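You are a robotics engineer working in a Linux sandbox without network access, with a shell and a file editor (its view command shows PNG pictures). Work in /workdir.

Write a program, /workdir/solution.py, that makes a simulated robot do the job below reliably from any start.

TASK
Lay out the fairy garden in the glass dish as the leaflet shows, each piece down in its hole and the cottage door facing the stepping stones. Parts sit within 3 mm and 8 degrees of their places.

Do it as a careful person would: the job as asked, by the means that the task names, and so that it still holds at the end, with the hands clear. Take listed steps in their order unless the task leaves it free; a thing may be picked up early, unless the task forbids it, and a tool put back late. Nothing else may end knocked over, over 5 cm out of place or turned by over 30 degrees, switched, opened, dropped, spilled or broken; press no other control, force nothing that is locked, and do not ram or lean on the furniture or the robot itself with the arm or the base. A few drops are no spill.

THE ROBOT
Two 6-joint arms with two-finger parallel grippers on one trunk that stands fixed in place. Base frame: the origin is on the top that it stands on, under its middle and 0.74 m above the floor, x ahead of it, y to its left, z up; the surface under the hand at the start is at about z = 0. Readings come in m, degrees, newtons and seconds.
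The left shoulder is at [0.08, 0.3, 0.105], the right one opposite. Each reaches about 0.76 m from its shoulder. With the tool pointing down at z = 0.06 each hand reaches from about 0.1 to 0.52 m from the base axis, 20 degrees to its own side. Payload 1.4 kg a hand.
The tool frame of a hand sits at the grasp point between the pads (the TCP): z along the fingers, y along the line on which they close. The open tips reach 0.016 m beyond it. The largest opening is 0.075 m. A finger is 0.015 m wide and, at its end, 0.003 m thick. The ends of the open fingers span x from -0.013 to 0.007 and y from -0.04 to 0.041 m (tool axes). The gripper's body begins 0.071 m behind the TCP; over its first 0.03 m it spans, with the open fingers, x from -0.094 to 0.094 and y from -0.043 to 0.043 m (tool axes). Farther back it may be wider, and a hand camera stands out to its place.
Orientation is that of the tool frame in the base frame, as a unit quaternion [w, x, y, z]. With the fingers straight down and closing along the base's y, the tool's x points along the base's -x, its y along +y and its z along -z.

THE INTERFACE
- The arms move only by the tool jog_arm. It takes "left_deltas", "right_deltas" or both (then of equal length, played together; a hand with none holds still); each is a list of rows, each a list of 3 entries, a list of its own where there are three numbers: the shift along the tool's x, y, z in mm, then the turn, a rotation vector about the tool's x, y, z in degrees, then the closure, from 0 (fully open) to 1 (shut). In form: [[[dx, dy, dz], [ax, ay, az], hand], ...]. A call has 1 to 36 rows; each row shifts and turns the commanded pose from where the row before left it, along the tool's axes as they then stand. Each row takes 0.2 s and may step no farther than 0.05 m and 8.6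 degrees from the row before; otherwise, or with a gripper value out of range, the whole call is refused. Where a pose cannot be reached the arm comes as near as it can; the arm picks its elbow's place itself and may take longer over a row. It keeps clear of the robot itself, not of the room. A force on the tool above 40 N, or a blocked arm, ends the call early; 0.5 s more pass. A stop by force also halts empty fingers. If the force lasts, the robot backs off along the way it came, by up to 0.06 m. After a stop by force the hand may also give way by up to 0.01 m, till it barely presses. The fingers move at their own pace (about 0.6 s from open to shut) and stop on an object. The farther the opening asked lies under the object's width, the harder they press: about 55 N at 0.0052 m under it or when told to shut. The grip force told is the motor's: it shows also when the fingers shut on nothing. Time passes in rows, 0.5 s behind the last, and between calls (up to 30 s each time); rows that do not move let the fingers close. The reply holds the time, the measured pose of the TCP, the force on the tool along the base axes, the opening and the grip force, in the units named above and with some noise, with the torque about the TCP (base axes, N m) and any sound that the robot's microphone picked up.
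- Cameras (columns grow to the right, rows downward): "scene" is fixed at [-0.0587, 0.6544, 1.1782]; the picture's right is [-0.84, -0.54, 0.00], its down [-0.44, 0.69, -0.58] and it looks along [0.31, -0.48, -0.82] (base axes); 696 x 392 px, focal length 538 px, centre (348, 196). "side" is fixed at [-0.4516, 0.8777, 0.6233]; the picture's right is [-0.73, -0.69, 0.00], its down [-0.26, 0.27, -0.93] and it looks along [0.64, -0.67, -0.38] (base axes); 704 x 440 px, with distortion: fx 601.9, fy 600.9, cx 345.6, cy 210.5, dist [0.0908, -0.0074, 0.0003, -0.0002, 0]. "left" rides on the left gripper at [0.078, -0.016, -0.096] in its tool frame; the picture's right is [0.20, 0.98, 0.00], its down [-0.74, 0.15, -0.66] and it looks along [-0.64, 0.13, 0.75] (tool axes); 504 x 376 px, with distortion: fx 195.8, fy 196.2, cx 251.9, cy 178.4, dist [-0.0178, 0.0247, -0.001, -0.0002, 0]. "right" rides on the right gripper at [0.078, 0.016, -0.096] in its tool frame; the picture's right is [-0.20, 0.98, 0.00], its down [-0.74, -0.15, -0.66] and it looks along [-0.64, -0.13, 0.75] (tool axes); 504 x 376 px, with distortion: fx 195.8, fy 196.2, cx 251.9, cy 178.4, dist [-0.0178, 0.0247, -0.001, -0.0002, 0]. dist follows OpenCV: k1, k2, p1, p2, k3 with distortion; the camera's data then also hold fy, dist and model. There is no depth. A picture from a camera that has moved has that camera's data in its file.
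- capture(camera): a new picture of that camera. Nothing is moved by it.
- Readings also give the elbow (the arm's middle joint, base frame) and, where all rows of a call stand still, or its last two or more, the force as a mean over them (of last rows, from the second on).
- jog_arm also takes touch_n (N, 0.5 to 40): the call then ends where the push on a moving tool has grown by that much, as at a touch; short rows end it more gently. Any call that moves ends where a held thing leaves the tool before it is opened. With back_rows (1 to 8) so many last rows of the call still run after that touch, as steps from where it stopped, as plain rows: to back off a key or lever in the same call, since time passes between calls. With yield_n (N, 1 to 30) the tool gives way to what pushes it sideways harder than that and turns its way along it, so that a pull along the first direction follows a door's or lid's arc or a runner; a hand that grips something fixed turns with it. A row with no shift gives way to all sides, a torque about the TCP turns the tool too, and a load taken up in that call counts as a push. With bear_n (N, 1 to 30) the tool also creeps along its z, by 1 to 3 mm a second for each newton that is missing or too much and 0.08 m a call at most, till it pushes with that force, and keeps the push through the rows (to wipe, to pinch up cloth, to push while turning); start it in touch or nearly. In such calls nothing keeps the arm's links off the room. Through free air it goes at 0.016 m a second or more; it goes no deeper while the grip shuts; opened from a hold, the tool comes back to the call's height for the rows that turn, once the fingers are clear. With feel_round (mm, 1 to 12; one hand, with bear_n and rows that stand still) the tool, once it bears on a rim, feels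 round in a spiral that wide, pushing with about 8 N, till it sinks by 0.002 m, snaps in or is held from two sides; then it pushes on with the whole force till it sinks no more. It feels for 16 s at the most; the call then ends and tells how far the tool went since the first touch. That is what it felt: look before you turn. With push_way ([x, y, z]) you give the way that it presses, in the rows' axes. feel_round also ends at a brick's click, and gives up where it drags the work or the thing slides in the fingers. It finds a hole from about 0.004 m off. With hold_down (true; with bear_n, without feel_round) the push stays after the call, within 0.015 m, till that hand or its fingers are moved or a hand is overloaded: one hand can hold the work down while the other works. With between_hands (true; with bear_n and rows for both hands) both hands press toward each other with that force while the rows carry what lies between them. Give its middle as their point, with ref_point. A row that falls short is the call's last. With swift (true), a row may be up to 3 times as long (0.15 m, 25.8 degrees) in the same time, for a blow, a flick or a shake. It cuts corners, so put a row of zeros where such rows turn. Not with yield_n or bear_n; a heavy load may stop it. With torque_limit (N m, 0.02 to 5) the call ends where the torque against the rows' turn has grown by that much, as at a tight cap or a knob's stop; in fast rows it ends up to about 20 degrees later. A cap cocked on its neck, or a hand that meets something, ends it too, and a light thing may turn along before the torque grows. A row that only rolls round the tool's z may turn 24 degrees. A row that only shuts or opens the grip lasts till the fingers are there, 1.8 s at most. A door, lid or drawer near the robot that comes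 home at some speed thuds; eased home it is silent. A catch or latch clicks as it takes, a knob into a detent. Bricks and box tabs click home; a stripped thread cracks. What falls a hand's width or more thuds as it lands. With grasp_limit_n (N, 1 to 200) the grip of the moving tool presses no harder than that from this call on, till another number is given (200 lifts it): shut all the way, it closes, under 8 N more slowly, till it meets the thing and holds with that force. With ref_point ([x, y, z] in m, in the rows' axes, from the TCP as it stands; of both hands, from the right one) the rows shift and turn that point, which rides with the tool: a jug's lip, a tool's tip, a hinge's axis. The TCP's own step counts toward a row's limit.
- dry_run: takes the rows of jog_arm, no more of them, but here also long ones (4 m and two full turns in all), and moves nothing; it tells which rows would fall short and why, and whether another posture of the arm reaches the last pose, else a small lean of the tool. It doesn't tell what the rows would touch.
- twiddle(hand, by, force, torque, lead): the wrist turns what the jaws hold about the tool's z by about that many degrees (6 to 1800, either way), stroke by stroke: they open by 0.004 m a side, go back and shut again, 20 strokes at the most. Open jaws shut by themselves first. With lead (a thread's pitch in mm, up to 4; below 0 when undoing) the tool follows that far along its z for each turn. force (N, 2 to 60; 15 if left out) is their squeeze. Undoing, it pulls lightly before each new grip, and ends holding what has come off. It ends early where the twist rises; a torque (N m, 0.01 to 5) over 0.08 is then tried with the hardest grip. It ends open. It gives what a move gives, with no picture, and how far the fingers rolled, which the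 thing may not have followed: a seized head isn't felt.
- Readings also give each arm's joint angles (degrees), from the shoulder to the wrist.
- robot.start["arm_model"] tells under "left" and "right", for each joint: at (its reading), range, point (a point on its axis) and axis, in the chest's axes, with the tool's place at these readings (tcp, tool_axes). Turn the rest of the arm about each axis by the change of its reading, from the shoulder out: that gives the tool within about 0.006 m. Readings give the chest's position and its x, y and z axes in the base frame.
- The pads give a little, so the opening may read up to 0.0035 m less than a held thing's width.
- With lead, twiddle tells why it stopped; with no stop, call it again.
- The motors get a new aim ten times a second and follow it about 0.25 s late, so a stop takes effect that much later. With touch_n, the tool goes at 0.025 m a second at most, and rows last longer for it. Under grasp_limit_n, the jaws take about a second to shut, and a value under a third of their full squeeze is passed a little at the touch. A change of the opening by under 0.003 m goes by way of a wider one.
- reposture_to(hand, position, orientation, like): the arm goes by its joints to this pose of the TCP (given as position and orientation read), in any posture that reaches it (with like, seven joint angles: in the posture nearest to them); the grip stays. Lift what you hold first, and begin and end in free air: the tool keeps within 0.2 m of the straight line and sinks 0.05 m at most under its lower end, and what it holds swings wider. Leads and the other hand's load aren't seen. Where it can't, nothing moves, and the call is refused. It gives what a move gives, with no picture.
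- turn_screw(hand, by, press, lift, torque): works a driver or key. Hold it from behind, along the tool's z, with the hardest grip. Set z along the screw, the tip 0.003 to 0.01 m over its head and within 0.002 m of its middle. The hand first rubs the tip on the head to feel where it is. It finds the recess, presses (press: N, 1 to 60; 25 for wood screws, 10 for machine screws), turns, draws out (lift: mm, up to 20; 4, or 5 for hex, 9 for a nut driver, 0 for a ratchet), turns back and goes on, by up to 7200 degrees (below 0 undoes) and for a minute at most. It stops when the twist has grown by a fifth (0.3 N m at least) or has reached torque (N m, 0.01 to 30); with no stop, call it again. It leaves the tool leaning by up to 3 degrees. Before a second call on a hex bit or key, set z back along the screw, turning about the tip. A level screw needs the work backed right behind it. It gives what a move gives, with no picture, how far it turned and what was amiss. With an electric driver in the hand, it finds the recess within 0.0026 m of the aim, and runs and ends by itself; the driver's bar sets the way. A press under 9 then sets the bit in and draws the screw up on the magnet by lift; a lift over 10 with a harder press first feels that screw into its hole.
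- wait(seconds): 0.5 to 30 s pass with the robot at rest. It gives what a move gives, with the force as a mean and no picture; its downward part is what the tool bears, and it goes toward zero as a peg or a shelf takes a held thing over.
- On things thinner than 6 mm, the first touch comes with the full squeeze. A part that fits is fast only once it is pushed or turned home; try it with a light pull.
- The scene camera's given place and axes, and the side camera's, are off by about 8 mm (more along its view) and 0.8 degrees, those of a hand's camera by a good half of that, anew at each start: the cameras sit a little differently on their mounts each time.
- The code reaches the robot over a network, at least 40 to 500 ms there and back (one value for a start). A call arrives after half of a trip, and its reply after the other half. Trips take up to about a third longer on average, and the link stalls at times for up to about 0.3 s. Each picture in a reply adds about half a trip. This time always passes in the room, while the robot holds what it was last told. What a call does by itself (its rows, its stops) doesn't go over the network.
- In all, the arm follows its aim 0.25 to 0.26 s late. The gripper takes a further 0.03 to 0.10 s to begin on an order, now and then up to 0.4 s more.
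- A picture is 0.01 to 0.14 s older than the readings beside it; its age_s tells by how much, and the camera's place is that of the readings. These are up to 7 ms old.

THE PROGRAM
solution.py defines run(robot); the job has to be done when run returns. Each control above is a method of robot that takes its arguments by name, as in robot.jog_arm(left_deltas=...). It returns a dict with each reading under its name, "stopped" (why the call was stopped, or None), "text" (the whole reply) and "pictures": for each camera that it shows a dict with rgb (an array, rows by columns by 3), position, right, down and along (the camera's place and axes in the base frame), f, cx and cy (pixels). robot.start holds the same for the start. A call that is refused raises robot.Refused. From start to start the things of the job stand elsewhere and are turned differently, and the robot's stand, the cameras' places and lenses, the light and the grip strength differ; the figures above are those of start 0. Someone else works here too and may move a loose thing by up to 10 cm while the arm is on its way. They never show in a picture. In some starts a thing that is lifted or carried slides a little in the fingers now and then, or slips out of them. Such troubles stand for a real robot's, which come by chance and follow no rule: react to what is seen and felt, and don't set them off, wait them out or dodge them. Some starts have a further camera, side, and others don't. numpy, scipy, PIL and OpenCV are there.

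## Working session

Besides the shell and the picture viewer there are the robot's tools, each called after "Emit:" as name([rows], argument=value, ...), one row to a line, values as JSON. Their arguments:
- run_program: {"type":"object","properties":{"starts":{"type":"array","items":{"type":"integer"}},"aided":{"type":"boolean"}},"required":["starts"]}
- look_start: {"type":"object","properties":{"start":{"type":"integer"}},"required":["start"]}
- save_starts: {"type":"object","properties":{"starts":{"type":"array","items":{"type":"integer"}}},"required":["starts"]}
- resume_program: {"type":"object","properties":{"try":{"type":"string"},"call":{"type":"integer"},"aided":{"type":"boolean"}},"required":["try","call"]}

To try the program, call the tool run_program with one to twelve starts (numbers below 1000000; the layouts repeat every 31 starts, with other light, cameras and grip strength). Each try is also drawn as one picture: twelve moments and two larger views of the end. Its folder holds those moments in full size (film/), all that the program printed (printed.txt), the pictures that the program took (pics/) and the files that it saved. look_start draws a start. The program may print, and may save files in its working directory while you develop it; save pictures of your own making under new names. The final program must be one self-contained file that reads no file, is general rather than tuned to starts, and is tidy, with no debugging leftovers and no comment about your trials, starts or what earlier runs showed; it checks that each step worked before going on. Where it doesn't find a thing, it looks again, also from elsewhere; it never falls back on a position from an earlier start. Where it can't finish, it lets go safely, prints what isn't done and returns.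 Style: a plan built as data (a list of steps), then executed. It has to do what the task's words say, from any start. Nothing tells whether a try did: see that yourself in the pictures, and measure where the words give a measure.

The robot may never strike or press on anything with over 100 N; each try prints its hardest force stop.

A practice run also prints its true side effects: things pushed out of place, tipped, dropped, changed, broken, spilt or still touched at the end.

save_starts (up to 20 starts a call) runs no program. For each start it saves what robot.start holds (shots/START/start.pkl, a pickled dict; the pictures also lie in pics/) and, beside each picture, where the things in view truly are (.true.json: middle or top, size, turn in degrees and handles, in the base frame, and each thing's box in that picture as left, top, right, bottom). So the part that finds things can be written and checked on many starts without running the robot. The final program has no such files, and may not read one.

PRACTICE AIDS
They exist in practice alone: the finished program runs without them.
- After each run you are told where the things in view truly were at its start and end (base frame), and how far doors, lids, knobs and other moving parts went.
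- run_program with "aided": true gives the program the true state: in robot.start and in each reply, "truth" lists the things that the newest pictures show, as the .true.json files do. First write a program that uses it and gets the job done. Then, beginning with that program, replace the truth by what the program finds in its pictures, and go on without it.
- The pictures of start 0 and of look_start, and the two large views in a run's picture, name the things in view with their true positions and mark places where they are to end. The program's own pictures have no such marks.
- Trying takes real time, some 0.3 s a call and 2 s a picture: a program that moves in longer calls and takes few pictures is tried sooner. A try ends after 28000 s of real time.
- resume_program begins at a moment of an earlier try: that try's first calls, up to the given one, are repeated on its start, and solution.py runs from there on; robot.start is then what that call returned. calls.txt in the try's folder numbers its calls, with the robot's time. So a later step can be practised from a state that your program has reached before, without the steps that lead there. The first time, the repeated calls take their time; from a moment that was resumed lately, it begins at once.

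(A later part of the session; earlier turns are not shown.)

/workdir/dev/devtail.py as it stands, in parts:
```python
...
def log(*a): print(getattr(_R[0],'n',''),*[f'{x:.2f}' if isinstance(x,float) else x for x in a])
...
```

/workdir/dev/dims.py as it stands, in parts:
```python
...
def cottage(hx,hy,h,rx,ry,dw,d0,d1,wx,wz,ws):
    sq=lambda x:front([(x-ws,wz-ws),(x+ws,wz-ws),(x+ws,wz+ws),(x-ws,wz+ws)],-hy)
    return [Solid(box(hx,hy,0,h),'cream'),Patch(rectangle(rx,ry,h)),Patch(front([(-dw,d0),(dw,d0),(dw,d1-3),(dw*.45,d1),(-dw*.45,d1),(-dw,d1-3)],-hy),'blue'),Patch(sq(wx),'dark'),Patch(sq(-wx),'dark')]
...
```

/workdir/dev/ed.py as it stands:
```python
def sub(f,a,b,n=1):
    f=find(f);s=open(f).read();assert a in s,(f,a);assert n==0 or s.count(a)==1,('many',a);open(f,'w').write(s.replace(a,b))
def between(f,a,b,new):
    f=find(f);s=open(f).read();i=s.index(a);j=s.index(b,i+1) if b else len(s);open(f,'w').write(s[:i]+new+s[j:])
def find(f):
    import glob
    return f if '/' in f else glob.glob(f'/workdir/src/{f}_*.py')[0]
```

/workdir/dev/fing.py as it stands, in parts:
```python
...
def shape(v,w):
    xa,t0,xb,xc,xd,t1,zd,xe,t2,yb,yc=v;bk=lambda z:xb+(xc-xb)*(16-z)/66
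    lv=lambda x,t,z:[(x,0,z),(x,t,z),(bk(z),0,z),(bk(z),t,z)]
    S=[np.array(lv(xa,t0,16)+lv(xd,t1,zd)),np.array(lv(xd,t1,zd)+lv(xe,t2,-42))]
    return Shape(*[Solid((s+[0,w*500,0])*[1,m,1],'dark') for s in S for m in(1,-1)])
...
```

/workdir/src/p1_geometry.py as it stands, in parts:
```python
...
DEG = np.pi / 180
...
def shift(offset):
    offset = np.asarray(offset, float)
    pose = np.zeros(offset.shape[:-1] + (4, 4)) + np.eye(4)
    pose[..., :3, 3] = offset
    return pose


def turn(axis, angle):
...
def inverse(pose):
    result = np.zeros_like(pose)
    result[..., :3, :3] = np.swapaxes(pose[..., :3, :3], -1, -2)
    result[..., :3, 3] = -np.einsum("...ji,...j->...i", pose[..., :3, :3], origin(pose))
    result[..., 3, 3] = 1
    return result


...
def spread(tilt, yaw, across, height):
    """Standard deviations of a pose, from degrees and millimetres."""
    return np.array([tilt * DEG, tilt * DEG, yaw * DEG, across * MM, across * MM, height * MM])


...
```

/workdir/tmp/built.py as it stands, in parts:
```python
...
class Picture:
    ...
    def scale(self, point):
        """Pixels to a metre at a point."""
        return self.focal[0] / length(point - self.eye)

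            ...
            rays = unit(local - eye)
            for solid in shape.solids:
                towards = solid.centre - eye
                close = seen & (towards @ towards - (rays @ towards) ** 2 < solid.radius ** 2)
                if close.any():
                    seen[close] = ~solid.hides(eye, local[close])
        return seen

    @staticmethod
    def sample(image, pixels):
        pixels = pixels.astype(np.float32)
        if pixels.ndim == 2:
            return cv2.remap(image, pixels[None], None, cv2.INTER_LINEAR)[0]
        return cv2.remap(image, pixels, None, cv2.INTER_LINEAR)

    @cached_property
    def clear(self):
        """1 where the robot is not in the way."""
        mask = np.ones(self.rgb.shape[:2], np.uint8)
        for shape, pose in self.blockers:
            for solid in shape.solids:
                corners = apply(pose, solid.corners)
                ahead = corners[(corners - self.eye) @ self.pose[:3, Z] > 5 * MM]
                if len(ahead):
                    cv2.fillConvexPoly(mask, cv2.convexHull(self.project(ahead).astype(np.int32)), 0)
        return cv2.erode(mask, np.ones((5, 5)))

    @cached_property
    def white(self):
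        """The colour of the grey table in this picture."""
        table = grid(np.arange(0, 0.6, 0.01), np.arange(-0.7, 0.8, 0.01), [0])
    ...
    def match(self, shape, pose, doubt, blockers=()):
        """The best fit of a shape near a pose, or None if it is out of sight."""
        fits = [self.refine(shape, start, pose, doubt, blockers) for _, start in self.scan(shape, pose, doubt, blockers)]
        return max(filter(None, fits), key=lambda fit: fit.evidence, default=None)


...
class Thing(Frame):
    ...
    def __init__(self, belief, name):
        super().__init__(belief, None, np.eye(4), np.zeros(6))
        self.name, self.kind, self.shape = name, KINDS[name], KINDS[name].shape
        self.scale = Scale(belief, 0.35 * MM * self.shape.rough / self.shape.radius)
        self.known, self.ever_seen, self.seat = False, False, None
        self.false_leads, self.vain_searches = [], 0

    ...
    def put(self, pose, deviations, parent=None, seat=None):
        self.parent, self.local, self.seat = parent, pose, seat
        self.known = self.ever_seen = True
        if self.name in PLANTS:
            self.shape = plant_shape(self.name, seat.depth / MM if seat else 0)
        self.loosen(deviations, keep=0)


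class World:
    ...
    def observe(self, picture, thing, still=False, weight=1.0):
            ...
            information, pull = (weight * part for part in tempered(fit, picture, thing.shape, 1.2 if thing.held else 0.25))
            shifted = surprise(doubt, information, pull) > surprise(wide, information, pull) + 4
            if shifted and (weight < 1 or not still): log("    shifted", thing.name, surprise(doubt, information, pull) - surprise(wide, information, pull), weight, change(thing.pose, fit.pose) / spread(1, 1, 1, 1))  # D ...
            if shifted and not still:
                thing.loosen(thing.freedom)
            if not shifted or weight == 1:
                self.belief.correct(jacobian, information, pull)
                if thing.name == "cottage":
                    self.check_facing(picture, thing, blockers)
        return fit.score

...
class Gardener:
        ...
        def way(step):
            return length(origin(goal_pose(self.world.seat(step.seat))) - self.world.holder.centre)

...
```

```bash
cd /workdir; cat src/p6*.py
```

```text
# ----------------------------------------------------------------------------- obstacles

# What the robot keeps the left hand out of. Drums (x, y, radius, bottom, top): over the arms' plates, and the
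# mast's foot. Capsules (ends, radius): the mast, and the parked right arm's base, upper arm and forearm.
ROBOT_DRUMS = np.array([*((60, y, 46, 31, 59) for y in (369, 231, -231, -369)), (0, 0, 54, 0, 49), (0, 0, 38, 0, 90)]) * MM
ROBOT_CAPSULES = [(np.array(start) * MM, np.array(end) * MM, radius * MM) for start, end, radius in (
    ((21, 0, 50), (-128, 0, 450), 23), ((60, -300, 0), (78, -308, 105), 50),
    ((78, -308, 105), (21, -282, 361), 50), ((0, -272, 420), (222, -376, 481), 50))]
MAST = ROBOT_CAPSULES[0]


def capsule_gap(points, start, end, radius):
    """How far each point stays outside a capsule."""
    axis, offset = end - start, points - start
    part = np.clip((offset * axis).sum(-1) / (axis * axis).sum(-1), 0, 1)
    return length(offset - part[..., None] * axis) - radius


def drum_gap(points, x, y, radius, bottom, top):
    """About how far each point stays outside an upright drum."""
    return np.maximum(length(points[..., :2] - (x, y)) - radius, np.maximum(bottom - points[..., Z], points[..., Z] - top))


class Terrain:
    """The height of whatever stands on the table, widened by a series of margins.

    Other people's things count as tall all over or, for `tight` spots, only away from their edges.
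    """

    CELL = 2 * MM
    MARGINS = (0, 1, 2, 4, 7, 10, 14)  # in cells
    CLUTTER_HEIGHTS = np.float32([0, 0.04, 0.128])

    def __init__(self, world, without=(), tight=False):
        self.table_end = max(world.table_end, world.dish.centre[Y])
        clutter = np.kron(world.clutter, np.ones((2, 2), np.uint8))
        heights = self.CLUTTER_HEIGHTS[clutter + cv2.erode(clutter, None, iterations=7 * tight)]
        x, y = np.indices(heights.shape) * self.CELL + TABLE[0, 0, :2, None, None]
        heights[np.hypot(x - 0.06, abs(y) - 0.3) < 0.045] = 0.1
        heights[np.hypot(x, y) < 0.05] = 0.09
        heights[x > world.wall] = 1
        for thing in world.things:
            for solid in thing.shape.solids if thing.ever_seen and not thing.held and thing not in without else ():
                self.stamp(heights, solid, thing.pose, x, y)
        for solid in GLASS_RIM if world.dish.ever_seen else ():
            self.stamp(heights, solid, world.dish.pose, x, y)
        kernels = [cv2.getStructuringElement(form, (3, 3)) for form in (cv2.MORPH_RECT, cv2.MORPH_CROSS)]
        maps = [heights]
        for margin in range(1, self.MARGINS[-1] + 1):
            heights = cv2.dilate(heights, kernels[margin % 2])
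            maps += [heights] * (margin in self.MARGINS)
        self.maps = np.stack(maps, -1)

    def stamp(self, heights, solid, pose, x, y):
        cells = cell_of(apply(pose, solid.corners), self.CELL)
        area = tuple(slice(max(low, 0), max(high + 1, 0)) for low, high in zip(cells.min(0), cells.max(0)))
        a, b, c, d = (solid.planes @ inverse(pose)).T
        c = np.where(abs(c) < 1e-6, 1e-6, c)
        limits = (0.5 * MM - a * x[area][..., None] - b * y[area][..., None] - d) / c
        top, bottom = limits[..., c > 0].min(-1), limits[..., c < 0].max(-1)
        heights[area] = np.where(top > bottom, np.maximum(heights[area], top), heights[area])

    def heights(self, points):
        """The height under each point, for each margin."""
        cells = np.clip(cell_of(points, self.CELL), 0, np.array(self.maps.shape[:2]) - 1)
        return self.maps[cells[..., 0], cells[..., 1]]

    def room(self, points, bulk):
        """How many margins a cloud of points clears; bulky points (1, 2) need wider ones."""
        headroom = np.array([0.5, 3, 6])[bulk, None] * MM + 0.4 * self.CELL * np.outer(bulk, self.MARGINS)
        free = self.heights(points) < points[..., Z, None] - headroom
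        free &= capsule_gap(points, *MAST)[..., None] > self.CELL * np.array(self.MARGINS)
        return (free.sum(-1) - bulk).min(-1)


@lru_cache
def gripper_cloud(side, opening):
    """Points on the outside of a gripper and its camera, and the bulk of each."""
    levels = np.r_[16:-12:-4, -13:-68:-9]
    front, _, inner, outer = (np.interp(-levels, -FINGER[:, 0], column) for column in FINGER.T[1:])
    back = np.interp(levels, (-49, 16), (-93, -7.5))
    fingers = np.vstack([np.c_[x, sign * (y + opening / 2), levels] for sign in (1, -1)
                         for x in (front + 1, (front + back) / 2, back) for y in (inner, outer)])
    half = max(50, opening / 2 + 26)
    body = grid(np.linspace(-94, 6, 5), np.linspace(-half, half, 6), [-68, -110])
    wrist = np.vstack([ring(36, z, x=-44, count=8) for z in (-140, -190)])
    camera = grid([35, 62, 94], np.array([-6, 16, 39]) * (-1 if side == "left" else 1), [-82, -112])
    points = np.vstack([fingers, body, wrist, camera])
    return points * MM, np.digitize(-points[:, Z], (12, 60))


# ---------------------------------------------------------------------------------- hands

class Setback(Exception):
    """A part of a step did not work; the step may be tried again."""


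CAMERA_MOUNT = np.array([[0.20220, -0.73864, -0.64306, 0.0781], [0.97934, 0.15251, 0.13277, -0.016],
                         [0.0, -0.65662, 0.75422, -0.0967], [0, 0, 0, 1]])
WIDE_OPEN = 75 * MM
WRIST_MOTOR = apply(turn(Y, -90 * DEG), np.vstack([ring(30, along, count=8) for along in (45, 75, 104)])) * MM


def camera_pose(data):
    pose = shift(data["position"])
    pose[:3, :3] = Rotation.from_matrix(np.array([data["right"], data["down"], data["along"]]).T).as_matrix()
    return pose


class Hand:
    """One arm. It tracks the pose it was last told (`aim`) and closes the loop on its readings."""

    ROW_SHIFT, ROW_TURN, ROWS = 40 * MM, 8 * DEG, 36
    ROW_STRETCH = 0.12  # an arm that is nearly straight strays far from its readings unless it bends slowly
    # Friction stops a joint short of its aim: by about LEAD, when it comes in from the side of RUN_UP.
    RUN_UP = np.array([1.2, -1.8, -2, 2.4, 2.6, 1.2]) * DEG
    LEAD = np.array([-0.3, 0.42, 0.45, -0.58, -0.53, -0.33]) * DEG

    def __init__(self, robot, world, side):
        self.robot, self.world, self.side = robot, world, side
        self.mirror = 1 if side == "left" else -1
        self.mount = np.diag([1, self.mirror, 1, 1]) @ CAMERA_MOUNT @ np.diag([self.mirror, 1, 1, 1])
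        self.tool = Tool(world.belief, side)
        self.camera = Frame(world.belief, self.tool, self.mount, spread(0.3, 0.3, 3.7, 4.3))
        self.load, self.grip, self.lead = None, 0.0, self.LEAD
        self.approach = UP  # the line of its short moves, per unit of height
        self.trail = []  # the last waypoints by which it came
        self.shunned = []  # poses at which something went wrong
        self.read(robot.start)
        self.aim, self.opening = self.joints, self.width
        self.astray = False  # whether the robot may have cut rows short, so that `aim` is not what it follows

    @property
    def pose(self):
        self.tool.assume(self.joints)
        return self.tool.pose

    def read(self, reply):
        pose = shift(np.array(reply[self.side + "_position"]) - SHOULDER[self.side])
        pose[:3, :3] = Rotation.from_quat(np.roll(reply[self.side + "_orientation"], -1)).as_matrix()
        self.joints = joint_angles(pose)
        self.width = reply[self.side + "_gripper_width"]
        self.force = np.array(reply[self.side + "_contact_force"])  # DEV
        self.tool.assume(self.joints)

    def look(self):
        data = self.robot.capture(camera=self.side)["pictures"][self.side]
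        self.joints = joint_angles(shift(-SHOULDER[self.side]) @ camera_pose(data) @ inverse(self.mount))
        return Picture(data, self.camera, self.joints, fingers_shape(round(self.width / MM)))

    def see_fingers(self, picture):
        """Learn from the fingers' outline how the camera sits on the hand."""
        picture.refresh()
        jacobian, doubt = self.world.belief.relation(self.tool, self.camera)
        fit = picture.match(picture.fingers, self.tool.pose, doubt)
        if fit and fit.score > 0.45:
            self.world.belief.correct(jacobian, *tempered(fit, picture, picture.fingers))

    # --- commands

    def path(self, waypoints):
        """The joints at the aim and after each of the rows that lead through the waypoints."""
        path = [self.aim]
        for goal in np.clip(waypoints, JOINT_LOW + 0.3 * DEG, JOINT_HIGH - 0.3 * DEG):
            for count in itertools.count(1):
                joints = np.linspace(path[-1], goal, count + 1)
                poses = link_poses(joints)[-1]
                if near(poses[:-1], poses[1:], self.ROW_SHIFT, self.ROW_TURN).all():
                    break
            for start, end in itertools.pairwise(joints):
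                path += list(np.linspace(start, end, 2 + int(abs(stretch(end) - stretch(start)) / self.ROW_STRETCH))[1:])

    def rows(self, path, opening):
        poses = link_poses(path)[-1]
        closure = float(np.clip(1 - opening / WIDE_OPEN, 0, 1))
        return {self.side + "_deltas": [[(step[3:] / MM).tolist(), (step[:3] / DEG).tolist(), closure]
                                        for step in change(np.eye(4), inverse(poses[:-1]) @ poses[1:])]}

    def drive(self, *waypoints, **limits):
        path = self.path(waypoints)
        for first in range(0, len(path) - 1, self.ROWS):
            batch = path[first:first + self.ROWS + 1]
            try:
                reply = self.robot.jog_arm(**self.rows(batch, self.opening), **limits)
            except self.robot.Refused as refusal:
                raise Setback(f"a move of the {self.side} arm was refused: {refusal}") from refusal
            self.read(reply)
            self.aim = batch[-1]
            self.astray |= self.clearance(batch[1:], self.width).min() < 25 * MM
            load = self.load
            if load and self.width < max(0.3 * self.grip, 1.5 * MM):
                self.lose_load()
            if reply["stopped"] or "out of reach" in reply["text"] or abs(self.aim - self.joints).max() > 8 * DEG:
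                log("STOPPED", reply["stopped"], [l for l in reply["text"].splitlines() if "reach" in l], (self.aim - self.joints) / DEG, self.width / MM, origin(self.pose) / MM, self.force)  # DEV
                self.aim, self.astray = self.joints, True
                self.regain()
                if self.load is load:
                    raise self.balk(self.tool.pose_at(path[-1]), f"stopped short ({reply['stopped'] or 'out of reach'})")
            if self.load is not load:
                raise Setback(f"the {load.name} slipped out of the fingers")

    def balk(self, pose, trouble):
        """A setback at a pose, which later plans will avoid."""
        self.shunned.append(pose)
        return Setback(f"the {self.side} hand {trouble}")

    def lose_load(self):
        """Note that the held piece has fallen, to somewhere under the hand."""
        below = origin(self.pose) * (1, 1, 0)
        self.load.put(shift(below + UP * self.world.support(below[None], self.load)), np.zeros(6))
        self.load.known = False
        self.load = None

    def regain(self):
        """If the aim may be astray, make the pose that the arm has the pose that it is told."""
        if not self.astray:
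            return
        pose = shift(SHOULDER[self.side]) @ link_poses(self.joints)[-1]
        orientation = np.roll(Rotation.from_matrix(pose[:3, :3]).as_quat(), 1)
        try:
            reply = self.robot.reposture_to(hand=self.side, position=origin(pose).tolist(), orientation=orientation.tolist())
        except self.robot.Refused:
            log("regain refused")  # DEV
            return
        self.aim, self.astray = self.joints, False
        self.read(reply)
        log("   regained", (self.aim - self.joints) / DEG)  # DEV

    def jaws(self, opening):
        if abs(min(opening, WIDE_OPEN) - self.opening) > 0.5 * MM:
            self.opening = min(opening, WIDE_OPEN)
            self.drive(self.aim)

    def pinch(self):
        """Shut the jaws: slowly and lightly at first, so that they don't flick a light piece away, then firmly."""
        self.opening = 0.0
        for force in (5, 200):
            self.drive(self.aim, grasp_limit_n=force)

    # --- long moves

    def clearance(self, joints, opening):
        """About how far the hand is, at these joints, from where the robot stops it to keep clear of itself."""
        links = [shift(SHOULDER[self.side]) @ link for link in link_poses(joints)]
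        as_left = (1, self.mirror, 1)
        cloud = gripper_cloud(self.side, round(opening / MM))[0]
        points = apply(links[-1], cloud) * as_left
        shoulder, elbow, wrist = (origin(link)[:, None] * as_left for link in links[1:4])
        forearm = elbow + (wrist - elbow) * np.linspace(0, 1, 9)[:, None]
        own = [(SHOULDER["left"] * (1, 1, 0), shoulder, 0.05), (shoulder, elbow, 0.042)]
        return np.min([capsule_gap(points, *capsule).min(1) for capsule in own + ROBOT_CAPSULES]
                      + [capsule_gap(forearm, *capsule).min(1) - 0.05 for capsule in ROBOT_CAPSULES]
                      + [drum_gap(points, *drum).min(1) for drum in ROBOT_DRUMS]
                      + [capsule_gap(apply(self.tool.pose_at(joints), cloud), *MAST).min(1)], 0)

    def room(self, joints, terrain, opening=None, laden=True):
        """How many of the terrain's margins the hand clears at these joints; 0 or less if it can't be there."""
        opening = self.width if opening is None else opening
        points, bulk = gripper_cloud(self.side, round(opening / MM))
        if self.load and laden:
            corners = apply(self.load.local, self.load.shape.edges.point[::4])
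            points, bulk = np.vstack([points, corners]), np.r_[bulk, np.ones(len(corners), int)]
        room = np.zeros(len(joints), int)
        possible = joint_room(joints) > 2 * DEG
        if possible.any():
            joints = joints[possible]
            poses = self.tool.pose_at(joints)
            wrists = poses @ shift(-WRIST_TO_TOOL) @ turn(Z, -joints[:, 5]) @ turn(X, -joints[:, 4])
            room[possible] = np.minimum(terrain.room(apply(poses, points), bulk),
                                        terrain.room(apply(wrists, WRIST_MOTOR), np.full(len(WRIST_MOTOR), 2)))
        return room

    def stance(self, swing, radius, height, tilt, roll=0, lean=0):
        """Joints for a pose given round the shoulder, in degrees and metres; outwards is positive."""
        pose = (turn(Z, self.mirror * swing * DEG) @ shift((radius, 0, height - SHOULDER[self.side][Z]))
                @ turn(Y, -tilt * DEG) @ turn(X, lean * DEG) @ turn(Z, self.mirror * roll * DEG) @ turn(Y, np.pi))
        return joint_angles(pose)

    def vantage(self, point, bearing, distance, terrain):
        """Joints from which the camera sees a point past the fingers, from about that side, and their cost."""
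        veer, slant, farther, roll = grid((0, -25, 25, -50, 50, -90, 90, -135, 135, 180), (50, 38, 26, 12),
                                          (0, 0.03, 0.06, 0.1, 0.15), np.arange(0, 360, 30)).T
        poses = (shift(point) @ turn(Z, bearing + veer * DEG) @ turn(Y, slant * DEG) @ shift(np.outer(distance + farther, UP))
                 @ turn(Z, roll * DEG) @ turn(Y, 197 * DEG) @ shift(-origin(self.mount)))
        joints = self.tool.joints_for(poses)
        costs = ((veer / 35) ** 2 + ((slant - 38) / 14) ** 2 + farther / 0.03 - 4 * (-1 - poses[:, Z, Z])
                 + 0.3 * abs(joints - self.joints).max(1))
        usable = np.flatnonzero((joint_room(joints) > 5 * DEG) & (joints[:, 2] > 40 * DEG) & (poses[:, Z, 3] > 0.11))
        usable = usable[np.argsort(costs[usable])[:300]]
        usable = usable[(self.room(joints[usable], terrain) >= 5) & (self.clearance(joints[usable], self.width) > 14 * MM)]
        usable = usable[self.room(self.tool.joints_for(raised(poses[usable], -15 * MM)), terrain) >= 4]
        return (costs[usable[0]], joints[usable[0]]) if len(usable) else (np.inf, None)

    def aloft(self, joints, height, radius=None):
        """Joints above a pose, with the hand tipped outwards no more than that height needs."""
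        pose = self.tool.pose_at(joints)
        out = (origin(pose) - SHOULDER[self.side]) * (1, 1, 0)
        move = max(height - pose[Z, 3], 0) * UP + (unit(out) * radius - out if radius else 0)
        tips = np.outer(np.arange(0, 70, 4) * DEG, np.cross(unit(out), UP))
        options = self.tool.joints_for(nudged(pose, np.c_[tips, np.tile(move, (len(tips), 1))]))
        options[:, 5] = np.clip(options[:, 5], JOINT_LOW[5] + 4 * DEG, JOINT_HIGH[5] - 4 * DEG)
        return options[np.argmax(joint_room(options) > 3 * DEG)]

    def travel(self, goal, terrain, opening=None):
        """Go to these joints by the lowest way that keeps well clear of everything, and set the jaws on the way."""
        self.regain()
        self.approach = UP
        way = self.way_to(goal, terrain, max(opening or 0, self.width))
        if not way and self.trail:
            trail, self.trail = self.trail, []
            self.drive(*np.repeat(trail[::-1], 2, 0))
            way = self.way_to(goal, terrain, max(opening or 0, self.width))
        if not way:
            raise self.balk(self.tool.pose_at(goal), "finds no free way")
        self.trail = (self.trail + way)[-2 if len(way) > 1 else -4:]
        if opening and len(way) > 1 and self.pose[Z, 3] < 0.11:
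            self.drive(way.pop(0))
        self.opening = opening or self.opening
        self.drive(*np.repeat(way, 2, 0))

    def way_to(self, goal, terrain, opening):
        start, end = origin(self.pose), origin(self.tool.pose_at(goal))
        ways = [[goal]] if min(start[Z], end[Z]) > 0.115 or length((end - start)[:2]) < 0.03 else []
        ways += [[self.aloft(self.joints, height, radius), self.aloft(goal, height, radius), goal]
                 for radius in (None, 0.3) for height in (0.105, 0.13, 0.155, 0.18, 0.21, 0.25)]
        rated = []
        for way in ways:
            joints = np.vstack([np.linspace(a, b, 2 + int(abs(b - a).max() / (2 * DEG)))
                                for a, b in itertools.pairwise([self.joints, *way])])
            places = origin(link_poses(joints)[-1])
            away = np.minimum(length(places - places[0]), length(places - places[-1]))
            sagging = self.tool.joints_for(raised(self.tool.pose_at(joints), -np.minimum(0.3 * away, 14 * MM)))
            sagging = np.clip(sagging, JOINT_LOW + 2.1 * DEG, JOINT_HIGH - 2.1 * DEG)
            leeway = 3 + self.clearance(joints, opening) // (5 * MM)
            lack = np.minimum(2 + away // 0.03, 5) - np.minimum(self.room(sagging, terrain, opening), leeway)
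            rated.append((lack[away > 5 * MM].max(initial=0), len(rated), way))
            if rated[-1][0] <= 0 and self.can_follow(way, opening):
                return way
        for lack, _, way in sorted(rated):
            if 0 < lack < 4 and self.can_follow(way, opening):
                log("tight way", lack, _)  # DEV
                return way
        return None

    def can_follow(self, way, opening):
        """Whether the robot would let the hand go this way."""
        path = self.path(way)
        if len(path) > self.ROWS:
            path = np.vstack([path[np.linspace(0, len(path) - 9, self.ROWS - 8).astype(int)], path[-8:]])
        verdict = self.robot.dry_run(**self.rows(path, opening))["text"]
        if "fall short" in verdict: log("DRY", len(path) - 1, verdict[:160])  # DEV
        return f"{self.side} hand would fall short" not in verdict

    def admits(self, pose, line, opening):
        """Whether the robot lets the hand come to a pose along a line, with a little to spare all round."""
        poses = np.vstack([raised(pose, np.array([40, 20, 0]) * MM, unit(line)), shift(ring(MM, 0, count=4)) @ pose])
        joints = self.tool.joints_for(poses) + self.LEAD
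        return (self.clearance(joints, opening).min() > 10 * MM
                or self.can_follow([self.aloft(self.aim, 0.18), self.aloft(joints[0], 0.18), *joints], opening))

    # --- short moves

    def swoops(self, pose, point):
        """Ways that bring a point of the hand down on a pose, the best first.

        With all joints in motion, each stops at its usual lead. Close to the robot or at the end
        of its reach the hand comes in straighter and, if need be, leans a little about that point.
        """
        for lean, swing in itertools.product((0, 1.2, 2.5, 5), (1, 0.33, 0)):
            leans = np.c_[ring(lean * DEG, 0, count=12), np.zeros((12, 3))]
            options = self.tool.joints_for(nudged(pose @ shift(point), leans) @ shift(-point)) + self.lead
            joints = options[np.minimum(self.clearance(options, self.width), 0.2 * joint_room(options)).argmax()]
            places = apply(link_poses(joints + 1e-4 * np.eye(7, 6))[-1], point[None])[:, 0]
            slopes = (places[:6] - places[6]).T / 1e-4
            run_up = swing * self.RUN_UP
            run_up += np.linalg.pinv(slopes) @ (18 * MM * unit(self.approach) - slopes @ run_up)
            if joint_room(joints) > 0.3 * DEG:
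                if lean or swing < 1: log("   swoop", lean, swing)  # DEV
                yield joints + np.outer((1, 1, 0.66, 0.33, 0), run_up)

    def swoop(self, pose, point):
        self.regain()
        for way in self.swoops(pose, point):
            if self.clearance(way, self.width).min() > 30 * MM or self.can_follow(way, self.width):
                break
        else:
            raise self.balk(pose, "does not reach its place")
        self.drive(*way)
        unusual = self.aim - self.joints - self.LEAD
        self.astray |= abs(unusual).max() > 1.3 * DEG
        self.lead = (self.lead + self.LEAD + unusual.clip(-DEG, DEG)) / 2

    def hover(self, pose, point, tolerance):
        """Swoop until a point of the hand is plumb with its place at that pose."""
        for attempt in range(7):
            self.swoop(pose, point)
            miss = (apply(pose, point[None]) - apply(self.pose, point[None]))[0]
            if length(miss[:2]) < tolerance * (1 + 0.1 * attempt):
                break
        log("   hover", attempt, miss / MM, change(self.pose, pose)[:3] / DEG)  # DEV
        if length(miss[:2]) > 5 * MM:
            raise self.balk(pose, "does not get to its place")

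    def rise(self, height):
        """Aim higher by that much along the line of approach, or lower if it is negative."""
        steps = np.linspace(0, height, 2 + int(abs(height) / (8 * MM)))
        joints = self.tool.joints_for(raised(self.tool.pose_at(self.aim), steps, self.approach))
        self.drive(*(self.aim + joints[1:] - joints[0]))

    def sink(self, level, push):
        """Go down to that level, or until the aim is `push` lower than the hand gets; returns that lag."""
        lag = 0.0
        for _ in range(15):
            start = self.pose[Z, 3]
            if start < level + 0.8 * MM or lag > push - 0.5 * MM:
                break
            step = np.clip(0.8 * (start - level), 1.5 * MM, push + 2 * MM - lag)
            self.rise(-step)
            lag = max(lag + step - start + self.pose[Z, 3], 0)
        return lag

    def relax(self):
        """Stop pushing, without moving."""
        self.drive(self.joints + np.clip(self.aim - self.joints, -0.3 * DEG, 0.3 * DEG))
```

```bash
cd /workdir; cat src/p7*.py src/p2b*.py; cat dev/build.py dev/smoke.py
```

```text
# -------------------------------------------------------------------------------- routes

PAD = np.array([-1, 0, 10]) * MM  # the point of the tool that pinches
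TIPS = np.array([(6, 0, 17), (-7.5, 0, 17)]) * MM
REGRASP_COST = 7.0
# Ways to get at a piece in a tight spot, the plain one first: coming along the fingers and not from above; pinching
# with an edge of the pads; standing to one side, so that the nearer finger slides the piece out as it closes.
KNACKS = tuple(itertools.product((0, 1), (0, -1, 1), (0, -1, 1)))
Grasp = namedtuple("Grasp", "cost pose approach opening hold")
Route = namedtuple("Route", "cost hand grasp width goal", defaults=(None,) * 4)
NO_ROUTE = Route(np.inf)


def alike(kind, pose):
    """All poses in which a piece looks the same as in this one."""
    if kind.yaws:
        return pose @ turn(Z, np.array(kind.yaws) * DEG)
    return pose @ turn(Z, np.arctan2(pose[Z, Y], pose[Z, X]) + np.arange(0, 360, 12) * DEG)


def open_for(width):
    return min(width + 17 * MM, WIDE_OPEN)


def between_pads(local, hold):
    """A piece's pose in the hand once the pads have squared and centred it, if it was meant to be held as in `hold`."""
    normal, pad = unit(hold[:3, Y] * (1, 1, 0)), apply(hold, PAD[None])
    pinched = apply(local, pad - pad @ normal * normal)[0]
    squared = nudged(np.eye(4), np.r_[np.cross(local[:3, :3] @ normal, (0, 1, 0)), 0, 0, 0])
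    return shift(pinched * (1, 0, 1)) @ squared @ shift(-pinched) @ local


def pose_costs(hand, poses, terrain, opening, lift):
    """How awkward each tool pose is, where the hand must also get away by that lift; infinite if it can't be."""
    flat, lifted = poses.reshape(-1, 4, 4), (shift(lift) @ poses).reshape(-1, 4, 4)
    costs = np.full(len(flat), np.inf)
    keep = np.flatnonzero((flat[:, Z, Z] < -0.4) & (abs(flat[:, Z, Y]) < 0.3))
    joints, above = hand.tool.joints_for(flat[keep]), hand.tool.joints_for(lifted[keep])
    slack = np.minimum(joint_room(joints), joint_room(above)) / DEG
    elbow = np.minimum(joints[:, 2], above[:, 2]) / DEG
    usable = slack > 2
    keep, joints, slack, elbow = keep[usable], joints[usable], slack[usable], elbow[usable]
    room = hand.room(joints, terrain, opening, laden=False).clip(0, 5)
    leeway = np.minimum(hand.clearance(joints, opening), hand.clearance(above[usable], opening)) / MM
    tilt = np.arccos(-flat[keep, Z, Z].clip(-1, 1)) / DEG
    costs[keep] = (np.array([np.inf, 15, 5, 2, 0.6, 0])[room] + (tilt / 20) ** 2 + 0.1 * joints[:, 5] ** 2
                   + np.interp(slack, (2, 4, 10), (5, 0.9, 0)) + np.interp(elbow, (26, 36, 45, 68), (5, 1.5, 0.5, 0))
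                   + np.interp(leeway, (-8, 0, 6, 14), (14, 6, 1.5, 0), left=np.inf))
    for pose in hand.shunned if len(keep) else ():
        rise = flat[keep, Z, 3] - pose[Z, 3]
        for angle, cost in ((30, 6), (8, 14)):
            costs[keep] += cost * near(raised(pose, rise), flat[keep], 12 * MM + 0.7 * abs(rise), angle * DEG)
    return costs.reshape(poses.shape[:-2])


def grasps(hand, kind, pose, grip, terrain, knacks):
    """The best way for a hand to take a piece that has this pose, for each way of holding it by that grip."""
    stands = alike(kind, pose)
    if pose[Z, Z] < np.cos(12 * DEG) and not kind.yaws:
        stands = stands[np.argsort(abs(stands[:, Z, Y]))[:6]]
    under = terrain.heights(apply(pose, kind.shape.centre[None]) + ring(9 * MM, 0, count=8))[:, 0]
    floor = max(apply(pose, kind.shape.corners)[:, Z].min(), under.min())
    pitches, width = np.arange(grip.pitches[0], grip.pitches[1] + 1, 5) * DEG, grip.width * MM
    slides = pose[Z, 3] + pose[Z, Z] * grip.height * MM < 20 * MM
    for flip, (axial, edge, side) in itertools.product((0, 180) if len(kind.yaws) == 1 else (0,), knacks):
        pinches = PAD + np.outer(4.5 * edge + 2.8 * abs(edge) * np.sin(2 * pitches), (MM, 0, 0))
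        holds = shift(grip.height * MM * UP) @ turn(Z, (grip.angle + flip) * DEG) @ turn(Y, np.pi + pitches) @ shift(-pinches)
        aside = np.array([0, side * slides * (WIDE_OPEN - open_for(width)) / 2, 0])
        opening = open_for(width + 2 * length(aside))
        poses = stands[:, None] @ holds @ shift(aside)
        poses = raised(poses, np.maximum(floor + 1.2 * MM - apply(poses, TIPS)[..., Z].min(-1), 0))
        lines = np.where(axial, poses[..., :3, Z] / np.minimum(poses[..., Z, Z, None], -0.4), UP)
        costs = grip.cost + 3 * (axial + abs(edge) + abs(side)) + pose_costs(hand, poses, terrain, opening, 30 * MM * lines)
        for k, ranking in enumerate(costs.T.argsort()[:, :2]):
            for best in ranking[np.isfinite(costs[ranking, k])]:
                hold = inverse(stands[best]) @ poses[best, k] @ shift(-aside)
                yield Grasp(costs[best, k], poses[best, k], lines[best, k], opening, hold)


def releases(hand, kind, holds, width, goal, terrain):
    """For each hold, the tool poses that leave the piece at its goal, and their costs."""
    place = goal_pose(goal)
    poses = alike(kind, place)[:, None] @ holds
    rim = apply(place, kind.shape.corners)[:, Z].min() + goal.depth
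    short = np.maximum(rim + 2 * MM - apply(poses, TIPS)[..., Z].min(-1), 0)
    costs = pose_costs(hand, raised(poses, short), terrain, width + 10 * MM, (goal.depth + 12 * MM) * UP)
    excess = (short - max(goal.depth - 2 * MM, 4 * MM)) / MM
    return poses, 1.5 * costs + 0.2 * short / MM + np.interp(excess, (-1, 0, 1.3), (0, 1, 40), right=np.inf)


def direct_routes(hands, kind, pose, goals, terrain, knacks=KNACKS[:1]):
    """The cheapest way to take a piece from this pose to each goal in one grasp."""
    best = [NO_ROUTE] * len(goals)
    for grip, hand in itertools.product(kind.grips, hands):
        promising = any(route.cost > grip.cost for route in best)
        found = list(grasps(hand, kind, pose, grip, terrain, knacks)) if promising else []
        admitted = lru_cache(lambda i: hand.admits(found[i].pose, found[i].approach, found[i].opening))
        for k, goal in enumerate(goals if found else ()):
            holds = np.array([grasp.hold for grasp in found])
            costs = [grasp.cost for grasp in found] + releases(hand, kind, holds, grip.width * MM, goal, terrain)[1].min(0)
            for i in costs.argsort()[:60]:
                if costs[i] < best[k].cost and admitted(i):
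                    best[k] = Route(costs[i], hand, found[i], grip.width * MM, goal)
    return best


def free_places(piece, terrain, rest):
    """Free places on the table where a piece can rest that way between two grasps."""
    rest = shift(-piece.centre_at(rest) * (1, 1, 0) - apply(rest, piece.shape.corners)[:, Z].min() * UP) @ rest
    spots = grid(np.arange(0.12, 0.45, 0.02), np.arange(-0.45, terrain.table_end, 0.02), [0])
    around = np.vstack([ring(piece.shape.radius * part, 3 * MM, count=10) for part in (0.4, 1)])
    spots = spots[terrain.room(spots[:, None] + around, np.zeros(len(around), int)) >= 4]
    chosen = []
    for wanted in ((0.22, 0, 0), (0.32, 0, 0), (0.14, 0, 0), (0.25, 0.1, 0), (0.25, -0.1, 0), (0.2, 0.16, 0),
                   (0.2, -0.16, 0), (0.32, 0.3, 0), (0.32, -0.3, 0), (0.22, 0.5, 0), (0.4, 0.5, 0), piece.centre):
        if len(spots):
            chosen.append(spots[length(spots - wanted).argmin()])
            spots = spots[length(spots - chosen[-1]) > 0.04]
    sweep = 360 if rest[Z, Z] < 0.9 else 360 / len(piece.kind.yaws) if piece.kind.yaws else 1
    return [Goal(None, None, shift(spot) @ turn(Z, yaw * DEG) @ rest, 0.0) for spot in chosen for yaw in np.arange(0, sweep, 45)]


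def plan_route(hands, piece, goal, terrain, stopovers):
    """The first leg of the best way to a goal: straight there, or to a stopover for a new grasp.

    A fallen piece that can't be stood up from where it lies is first laid where it can.
    One that sits in a hole or slot is only ever lifted straight up.
    """
    def by_way_of(places, onward, best):
        firsts = direct_routes(hands, piece.kind, piece.pose, places, terrain, knacks)
        for first in sorted(firsts, key=lambda route: route.cost):
            if first.cost + REGRASP_COST < best.cost:
                cost = first.cost + REGRASP_COST + onward(goal_pose(first.goal))
                best = first._replace(cost=cost) if cost < best.cost else best
        return best

    def to_goal(pose):
        direct, = direct_routes(hands, piece.kind, pose, [goal], terrain)
        return min(direct.cost, 40 + 100 * length(origin(pose) - (0.25, 0, 0)))

    def to_stand(pose):
        stands = [Goal(None, None, shift(piece.centre_at(pose) * (1, 1, 0)) @ turn(Z, yaw * DEG), 0.0)
                  for yaw in (range(0, 360, 45) if piece.kind.yaws else [0])]
        direct, *others = direct_routes(hands, piece.kind, pose, [goal, *stands], terrain)
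        return min(direct.cost, *(REGRASP_COST + other.cost for other in others))

    for knacks in (KNACKS[:1], KNACKS[:9] if piece.parent else KNACKS):
        route, = direct_routes(hands, piece.kind, piece.pose, [goal], terrain, knacks)
        if route.cost > REGRASP_COST + 1:
            route = by_way_of(stopovers(piece), to_goal, route)
        if route.hand is None and piece.tilt > 12 * DEG:
            route = by_way_of(free_places(piece, terrain, piece.pose), to_stand, route)
        if route.cost < 18:
            break
    return route
# ------------------------------------------------------------------------------ the kit

SOIL = 50
# The dish's holes: x, y, depth, and the radius or the two half sides. The cottage is at +y.
HOLES = {
    "pond": (78, -25, 6, 23.35),
    "door stone": (4, 0, 6, 13.35),
    "gate stone": (-3, -40, 6, 13.35),
    "cottage": (0, 50, 8, 23.1, 19.1),
    "right toadstool": (48, 18, 14, 6.1),
    "left toadstool": (-48, 14, 14, 6.1),
    "front toadstool": (-46, -36, 14, 6.1),
    "left fern": (-95, 52, 16, 18.3),
    "right fern": (95, 52, 16, 18.3),
    "moss": (-96, -26, 10, 19.35),
    "left fence": (-62, -75, 10, 27, 3.05),
    "right fence": (58, -75, 10, 27, 3.05),
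}
# Seats on other pieces: that piece, the height of the seat on it, and its depth.
MOUNTS = {"cottage top": ("cottage", 33.1, 9), "roof peg": ("roof", 30, 11)}
# The plants: the radius and height of the plug, the profile of the leaves, and their roughness.
PLANTS = {"fern": (17, 30, ((5, 30), (17, 58), (14, 80)), 1.5), "moss": (18.1, 22, ((18.2, 22), (14, 31), (5, 36)), 3)}
HOLDER_SLOTS = shift([(50 * MM, 0, 11 * MM), (85 * MM, 0, 11 * MM)]) @ turn(Z, 90 * DEG)
GLASS_RIM = [Solid(wall) for side in (1, -1)
             for wall in (box(1.5, 92, 0, 56, x=133.5 * side), box(135, 1.5, 0, 56, y=90.5 * side))]


@lru_cache
def dish_shape(filled=frozenset()):
    mouths = [ring(*size, SOIL, x, y, 24) if len(size) == 1 else rectangle(*size, SOIL, x, y)
              for name, (x, y, _, *size) in HOLES.items() if name not in filled]
    return Shape(Solid(box(135, 92, 0, SOIL), trust=0), Patch(rectangle(131, 88, SOIL), "soil", 0.05, darker=False),
                 *(Patch(mouth, "dark") for mouth in mouths), step=5)


def holder_shape():
    holes = [Patch(ring(7, 20, x, count=16), trust=2) for x in (-75, -30, 15)]
    return Shape(Solid(box(100, 37.5, 0, 20), "wood", trust=0.4), *holes, step=5)


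def cottage_shape():
    def on_front(outline, paint):
        return Patch([(x, -18.2, z) for x, z in outline], paint, trust=0.5)
    door = on_front([(-5.6, 8), (5.6, 8), (5.6, 26), (2.5, 30), (-2.5, 30), (-5.6, 26)], "blue")
    windows = [on_front(rectangle(4.2, 5.2, 0, x, 25.3)[:, :2], "dark") for x in (-14.3, 14.3)]
    return Shape(Solid(box(22.1, 18.05, 0, 42.1), "cream"), Patch(rectangle(12.85, 8.8, 42.1)), door, *windows)


def roof_shape():
    tiles = Solid(np.vstack([rectangle(26.2, 22.5, 9), rectangle(26.1, 7.2, 30)]), "red")
    return Shape(tiles, Solid(box(12, 8, 0, 9), trust=0), Solid(turned((2.85, 30), (2.85, 41))))


def toadstool_shape(paint):
    cap = turned((5, 28), (9, 29.8), (11.8, 31.7), (12, 34), (11.9, 37.5), (10.8, 41), (8.6, 43.6), (4.5, 45.5))
    return Shape(Solid(cap, paint), Solid(turned((4.9, 0), (4.9, 28)), "pale"))


def fence_shape():
    pickets = [np.vstack([box(3.5, 2, 11, 32.7, x), [(x, 2, 37.2), (x, -2, 37.2)]]) for x in np.arange(-2, 3) * 11.25]
    rails = [Solid(box(26, 2, 0, 11), trust=0.7), Solid(box(25, 1.5, 22.5, 26.5), trust=0.5)]
    return Shape(*rails, *(Solid(picket, "pale") for picket in pickets))


@lru_cache
def plant_shape(name, sunk=0):
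    """A plug with its leaves. One that is `sunk` into the soil shows the mouth of its hole round it."""
    radius, height, leaves, rough = PLANTS[name]
    plug = Solid(turned((radius, 0), (radius + 0.2, height)), "dark")
    mouth = [Patch(ring(radius + 1.2, sunk))] if sunk else []
    return Shape(plug, Solid(turned(*leaves), "green", trust=0), *mouth, rough=rough)


def leaflet_shape():
    sheet = [(0, 210, 0), (0, -210, 0), (134, -210, 264), (134, 210, 264)]
    stand = Solid(sheet + [(193, 210, 0), (193, -210, 0)], trust=0)
    return Shape(stand, Patch(sheet, "paper", darker=False), step=12)


# A way to pinch a piece: the height on it, the turn of the jaws' line from its y, the width there,
# what this grip costs more than the best one, and how far the hand may be pitched about the jaws' line.
Grip = namedtuple("Grip", "height angle width cost pitches", defaults=(0, (-140, 140)))
TOADSTOOL_GRIPS = (Grip(34, 0, 24), Grip(18, 0, 10, 10, (-120, -85)))

# mark: the paint that gives a thing away, and the height and radius of that patch of paint.
# yaws: the turns about its upright that leave it the same; none for a round thing.
# tips: the ways it can have fallen over, as turns about x and y.
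Kind = namedtuple("Kind", "shape mark yaws tips grips", defaults=((), ()))
ROLLED = ((0, 90),)
LEANING = ((0, 30), (0, 55), (0, 77))
KINDS = {
    "dish": Kind(dish_shape(), ("soil", SOIL, (131, 88)), (0,)),
    "holder": Kind(holder_shape(), ("wood", 18, (100, 38)), (0,)),
    "leaflet": Kind(leaflet_shape(), ("paper", 0, (210,)), (0,)),
    "pond": Kind(Shape(Solid(turned((21.9, 0), (22, 16.1))), Patch(ring(17.8, 16.1), "blue", darker=False)),
                 ("blue", 16, 18), (), ROLLED, [Grip(15, 0, 44)]),
    "roof": Kind(roof_shape(), ("red", 20, 24), (0, 180), ((32, 0), (126, 0), (0, 90)),
                 [Grip(18, 90, 52), Grip(9, 0, 45, 15)]),
    "fern": Kind(plant_shape("fern"), ("green", 52, 17), (), ROLLED, [Grip(25, 0, 36)]),
    "moss": Kind(plant_shape("moss"), ("green", 28, 18), (), ROLLED, [Grip(19, 0, 36), Grip(23, 0, 36, 10)]),
    "red toadstool": Kind(toadstool_shape("red"), ("red", 37, 12), (), LEANING, TOADSTOOL_GRIPS),
    "yellow toadstool": Kind(toadstool_shape("yellow"), ("yellow", 37, 12), (), LEANING, TOADSTOOL_GRIPS),
    "cottage": Kind(cottage_shape(), ("cream", 38, 22), (0,), ((90, 0), (-90, 0), (0, 90), (0, -90)),
                    [Grip(30, 0, 36), Grip(30, 90, 44)]),
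    "chimney": Kind(Shape(Solid(turned((7.1, 0), (7.1, 19.7)), "terracotta"), Patch(ring(3.4, 19.7, count=16))),
                    ("terracotta", 13, 8), (), ROLLED, [Grip(14, 0, 14)]),
    "stone": Kind(Shape(Solid(turned((11.9, 0), (11.95, 15)), "pale")), ("light", 15, 12), (), ROLLED,
                  [Grip(14.5, 0, 24)]),
    "fence": Kind(fence_shape(), ("light", 24, 20), (0, 180), ((90, 0),), [Grip(26, 90, 52), Grip(28, 0, 4, 10)]),
}
import glob,sys
s='\n\n'.join(open(f).read() for f in sorted(glob.glob('/workdir/src/p*.py')))
dev=s+'\n\n'+open('/workdir/dev/devtail.py').read()
open('/workdir/tmp/built.py','w').write(dev)
if 'only' not in sys.argv: open('/workdir/solution.py','w').write(''.join(l for l in s.splitlines(True) if '# DEV' not in l) if 'final' in sys.argv else dev)
# smoke.py RUN : run solution.py on a tape's survey, up to the first move after it
import runpy,sys,os
from rec import *
class F(Replay):
    def __getattr__(s,name):
        if s.n<66: return Replay.__getattr__(s,name)
        def call(**k):
            if name=='dry_run': assert 0<len([*k.values()][0])<=36;return {'text':''}
            raise End(name)
        return call
os.makedirs('/workdir/tmp/smoke',exist_ok=True);os.chdir('/workdir/tmp/smoke')
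try: runpy.run_path('/workdir/solution.py')['run'](F(sys.argv[1]))
except End as e: print('end',e,file=sys.stderr)
```

```bash
cd /workdir/dev; cat > _e.py <<'E'
from ed import *
sub('p5','''        self.known, self.ever_seen, self.seat = False, False, None
''','''        self.known, self.ever_seen, self.ever_fallen, self.seat = False, False, False, None
''')
sub('p5','''        self.known = self.ever_seen = True
''','''        self.known = self.ever_seen = True
        self.ever_fallen |= self.tilt > 45 * DEG
''')
sub('p5','''                    self.check_facing(picture, thing, blockers)
''','''                    self.check_ends(picture, thing, blockers)
                    self.check_facing(picture, thing, blockers)
''')
sub('p5','''    @staticmethod
    def check_facing(''','''    @staticmethod
    def check_ends(picture, cottage, blockers):
        """Swap the top and bottom of a cottage that has fallen over, if a close picture plainly fits better that way."""
        if cottage.ever_fallen and picture.scale(cottage.centre) > 800:
            middle, doubt = shift(cottage.shape.centre), np.diag(spread(1.5, 1.5, 1.5, 1.5) ** 2)
            swaps = [middle @ flip @ inverse(middle) for flip in (np.eye(4), turn(X, np.pi), turn(Y, np.pi))]
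            fits = [picture.match(cottage.shape, cottage.pose @ swap, doubt, blockers) for swap in swaps]
            if all(fits):
                best = np.argmax([fit.evidence for fit in fits])
                if fits[best].score > fits[0].score + 0.14:
                    log("    swapped", best, fits[0].score, fits[best].score)  # DEV
                    cottage.local = cottage.local @ swaps[best]

    @staticmethod
    def check_facing(''')
E
python _e.py; python build.py; timeout 500 python smoke.py 039_start146 2>&1 | tail -5; cat devtail.py; cat rec.py; cat sm.py
```

```text
end jog_arm
import sys,time,traceback,pickle,os,json;sys.path.insert(0,'/workdir/dev')
np.set_printoptions(precision=1,suppress=True,linewidth=200,floatmode='fixed')
cv2.setNumThreads(1)
_R=[None]
_TN={'pond':'toy pond','stone':'stepping stone','cottage':'toy cottage','roof':'cottage roof','chimney':'chimney pot','fern':'button fern','moss':'moss plug','fence':'picket fence','dish':'planting dish','holder':'ornament holder'}
def log(*a): print(getattr(_R[0],'n',''),*[f'{x:.2f}' if isinstance(x,float) else x for x in a])
def versus(th,base=None):
    tr=getattr(_R[0],'__dict__',{}).get('truth') or []
    def true(t):
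        c=[u for u in tr if u['name']==_TN.get(t.name,t.name)]
        return min(c,key=lambda u:length(t.centre-u['centre'])) if c else None
    u=true(th);b=true(base) if isinstance(base,Thing) else None
    if not u: return ''
    e=th.centre-u['centre']-((base.centre-b['centre'])*(1,1,0) if b else 0)
    return f"| err {e/MM} tilt {th.tilt/DEG:.0f}/{u['tilt']} foot {u['foot_top_z'][0]}"
class _P(pickle.Pickler):
    def persistent_id(s,o):
        if o is _R[0]: return ('robot',)
        if isinstance(o,type) and globals().get(o.__name__) is o: return ('cls',o.__name__)
        for n,k in KINDS.items():
            if o is k: return ('kind',n)
            if o is k.shape: return ('shape',n)
        if isinstance(o,Shape): return ('shape','dish' if o.radius>.1 else 'fern' if o.radius>.035 else 'moss')
class _U(pickle.Unpickler):
    def persistent_load(s,p): return _R[0] if p[0]=='robot' else globals()[p[1]] if p[0]=='cls' else KINDS[p[1]] if p[0]=='kind' else KINDS[p[1]].shape
_adv=Gardener.advance
def _advance(self,*a):
    if os.path.exists('tape.pkl') and hasattr(_R[0],'_f') and '_f' in _R[0].__dict__:
        os.makedirs('snap',exist_ok=True)
        with open(f'snap/{_R[0].n}.pkl','wb') as f: _P(f).dump(self)
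    return _adv(self,*a)
Gardener.advance=_advance
_run=run
def run(robot):
    from rec import Rec
    so=sys.stdout;sys.stdout=open('out.txt','w',buffering=1);_R[0]=Rec(robot);t=time.time()
    import shutil,resource;shutil.copy('/workdir/tmp/built.py','used.py')
    try:
        if robot.start.get('time',1)>0:
            r,n=open('/workdir/tmp/resume.txt').read().split();_R[0].n=int(n)
            work(_U(open(f'/workdir/runs/{r}/snap/{n}.pkl','rb')).load())
        else: _run(_R[0])
        if robot.start.get('truth') or 'truth' in _R[0].__dict__: _R[0].capture(camera='scene')
    except Exception: traceback.print_exc(file=sys.stdout);print('CRASH',file=so)
    print('real',round(time.time()-t),'cpu',round(time.process_time()),'MB',resource.getrusage(0).ru_maxrss//1000);sys.stdout=so
import pickle,sys,time
class Rec:
    def __init__(s,robot):
        s._r=robot;s.start=robot.start;s.Refused=robot.Refused;s._f=open('tape.pkl','wb');s.n=0
        pickle.dump(('start',{},dict(robot.start)),s._f)
    def __getattr__(s,name):
        def call(**kw):
            s.n+=1
            if s.n>1250: raise RuntimeError('cap')
            try: r=getattr(s._r,name)(**kw)
            except s.Refused as e:
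                pickle.dump((name,kw,'refused '+str(e)),s._f);s._f.flush();raise
            pickle.dump((name,kw,dict(r)),s._f);s._f.flush();s.last=r
            if r.get('truth'): s.truth=r['truth']
            return r
        return call
def tape(run):
    import glob
    d=run if run.startswith('/') else sorted(glob.glob(f'/workdir/runs/*{run}'))[-1]
    with open(d+'/tape.pkl','rb') as f:
        while True:
            try: yield pickle.load(f)
            except Exception: return
class End(BaseException): pass
class Replay:
    class Refused(Exception): pass
    def __init__(s,run,stop=None): s._t=tape(run);s.start=next(s._t)[2];s.n=0;s.stop=stop;s.truth=s.start.get('truth')
    def __getattr__(s,name):
        def call(**kw):
            s.n+=1
            if s.stop and s.n>s.stop: raise End('stop')
            try: n,k,r=next(s._t)
            except StopIteration: raise End('tape over')
            if n!=name: raise End(f'diverged at {s.n}: {name} vs {n}')
            if isinstance(r,str): raise s.Refused(r)
            if r.get('truth'): s.truth=r['truth']
            s.last=r
            return r
        return call
import sys,glob,re
for run in sys.argv[1:]:
  for d in sorted(glob.glob(f'/workdir/runs/{run}*')):
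    print('==',d.split('/')[-1]);last=None;n=0;call=''
    out=[];seen={}
    for l in open(d+'/out.txt'):
        m=re.match(r'(\d+) ',l)
        if m: call=m[1]
        if m and not re.search('STOPPED|gone|  width|searched',l): continue
        if l.startswith('  '): continue
        key=re.sub(r'^\d+ +','',l.strip())[:170]
        k2=re.sub(r'[-\d. ]+','',key)
        if k2 in seen: seen[k2].append(call)
        else: seen[k2]=[call];out.append((key,seen[k2]))
    for k,c in out: print(' ',','.join(c[:5])+(f'..x{len(c)}' if len(c)>5 else ''),k.replace('Setback with the ','! '))
```

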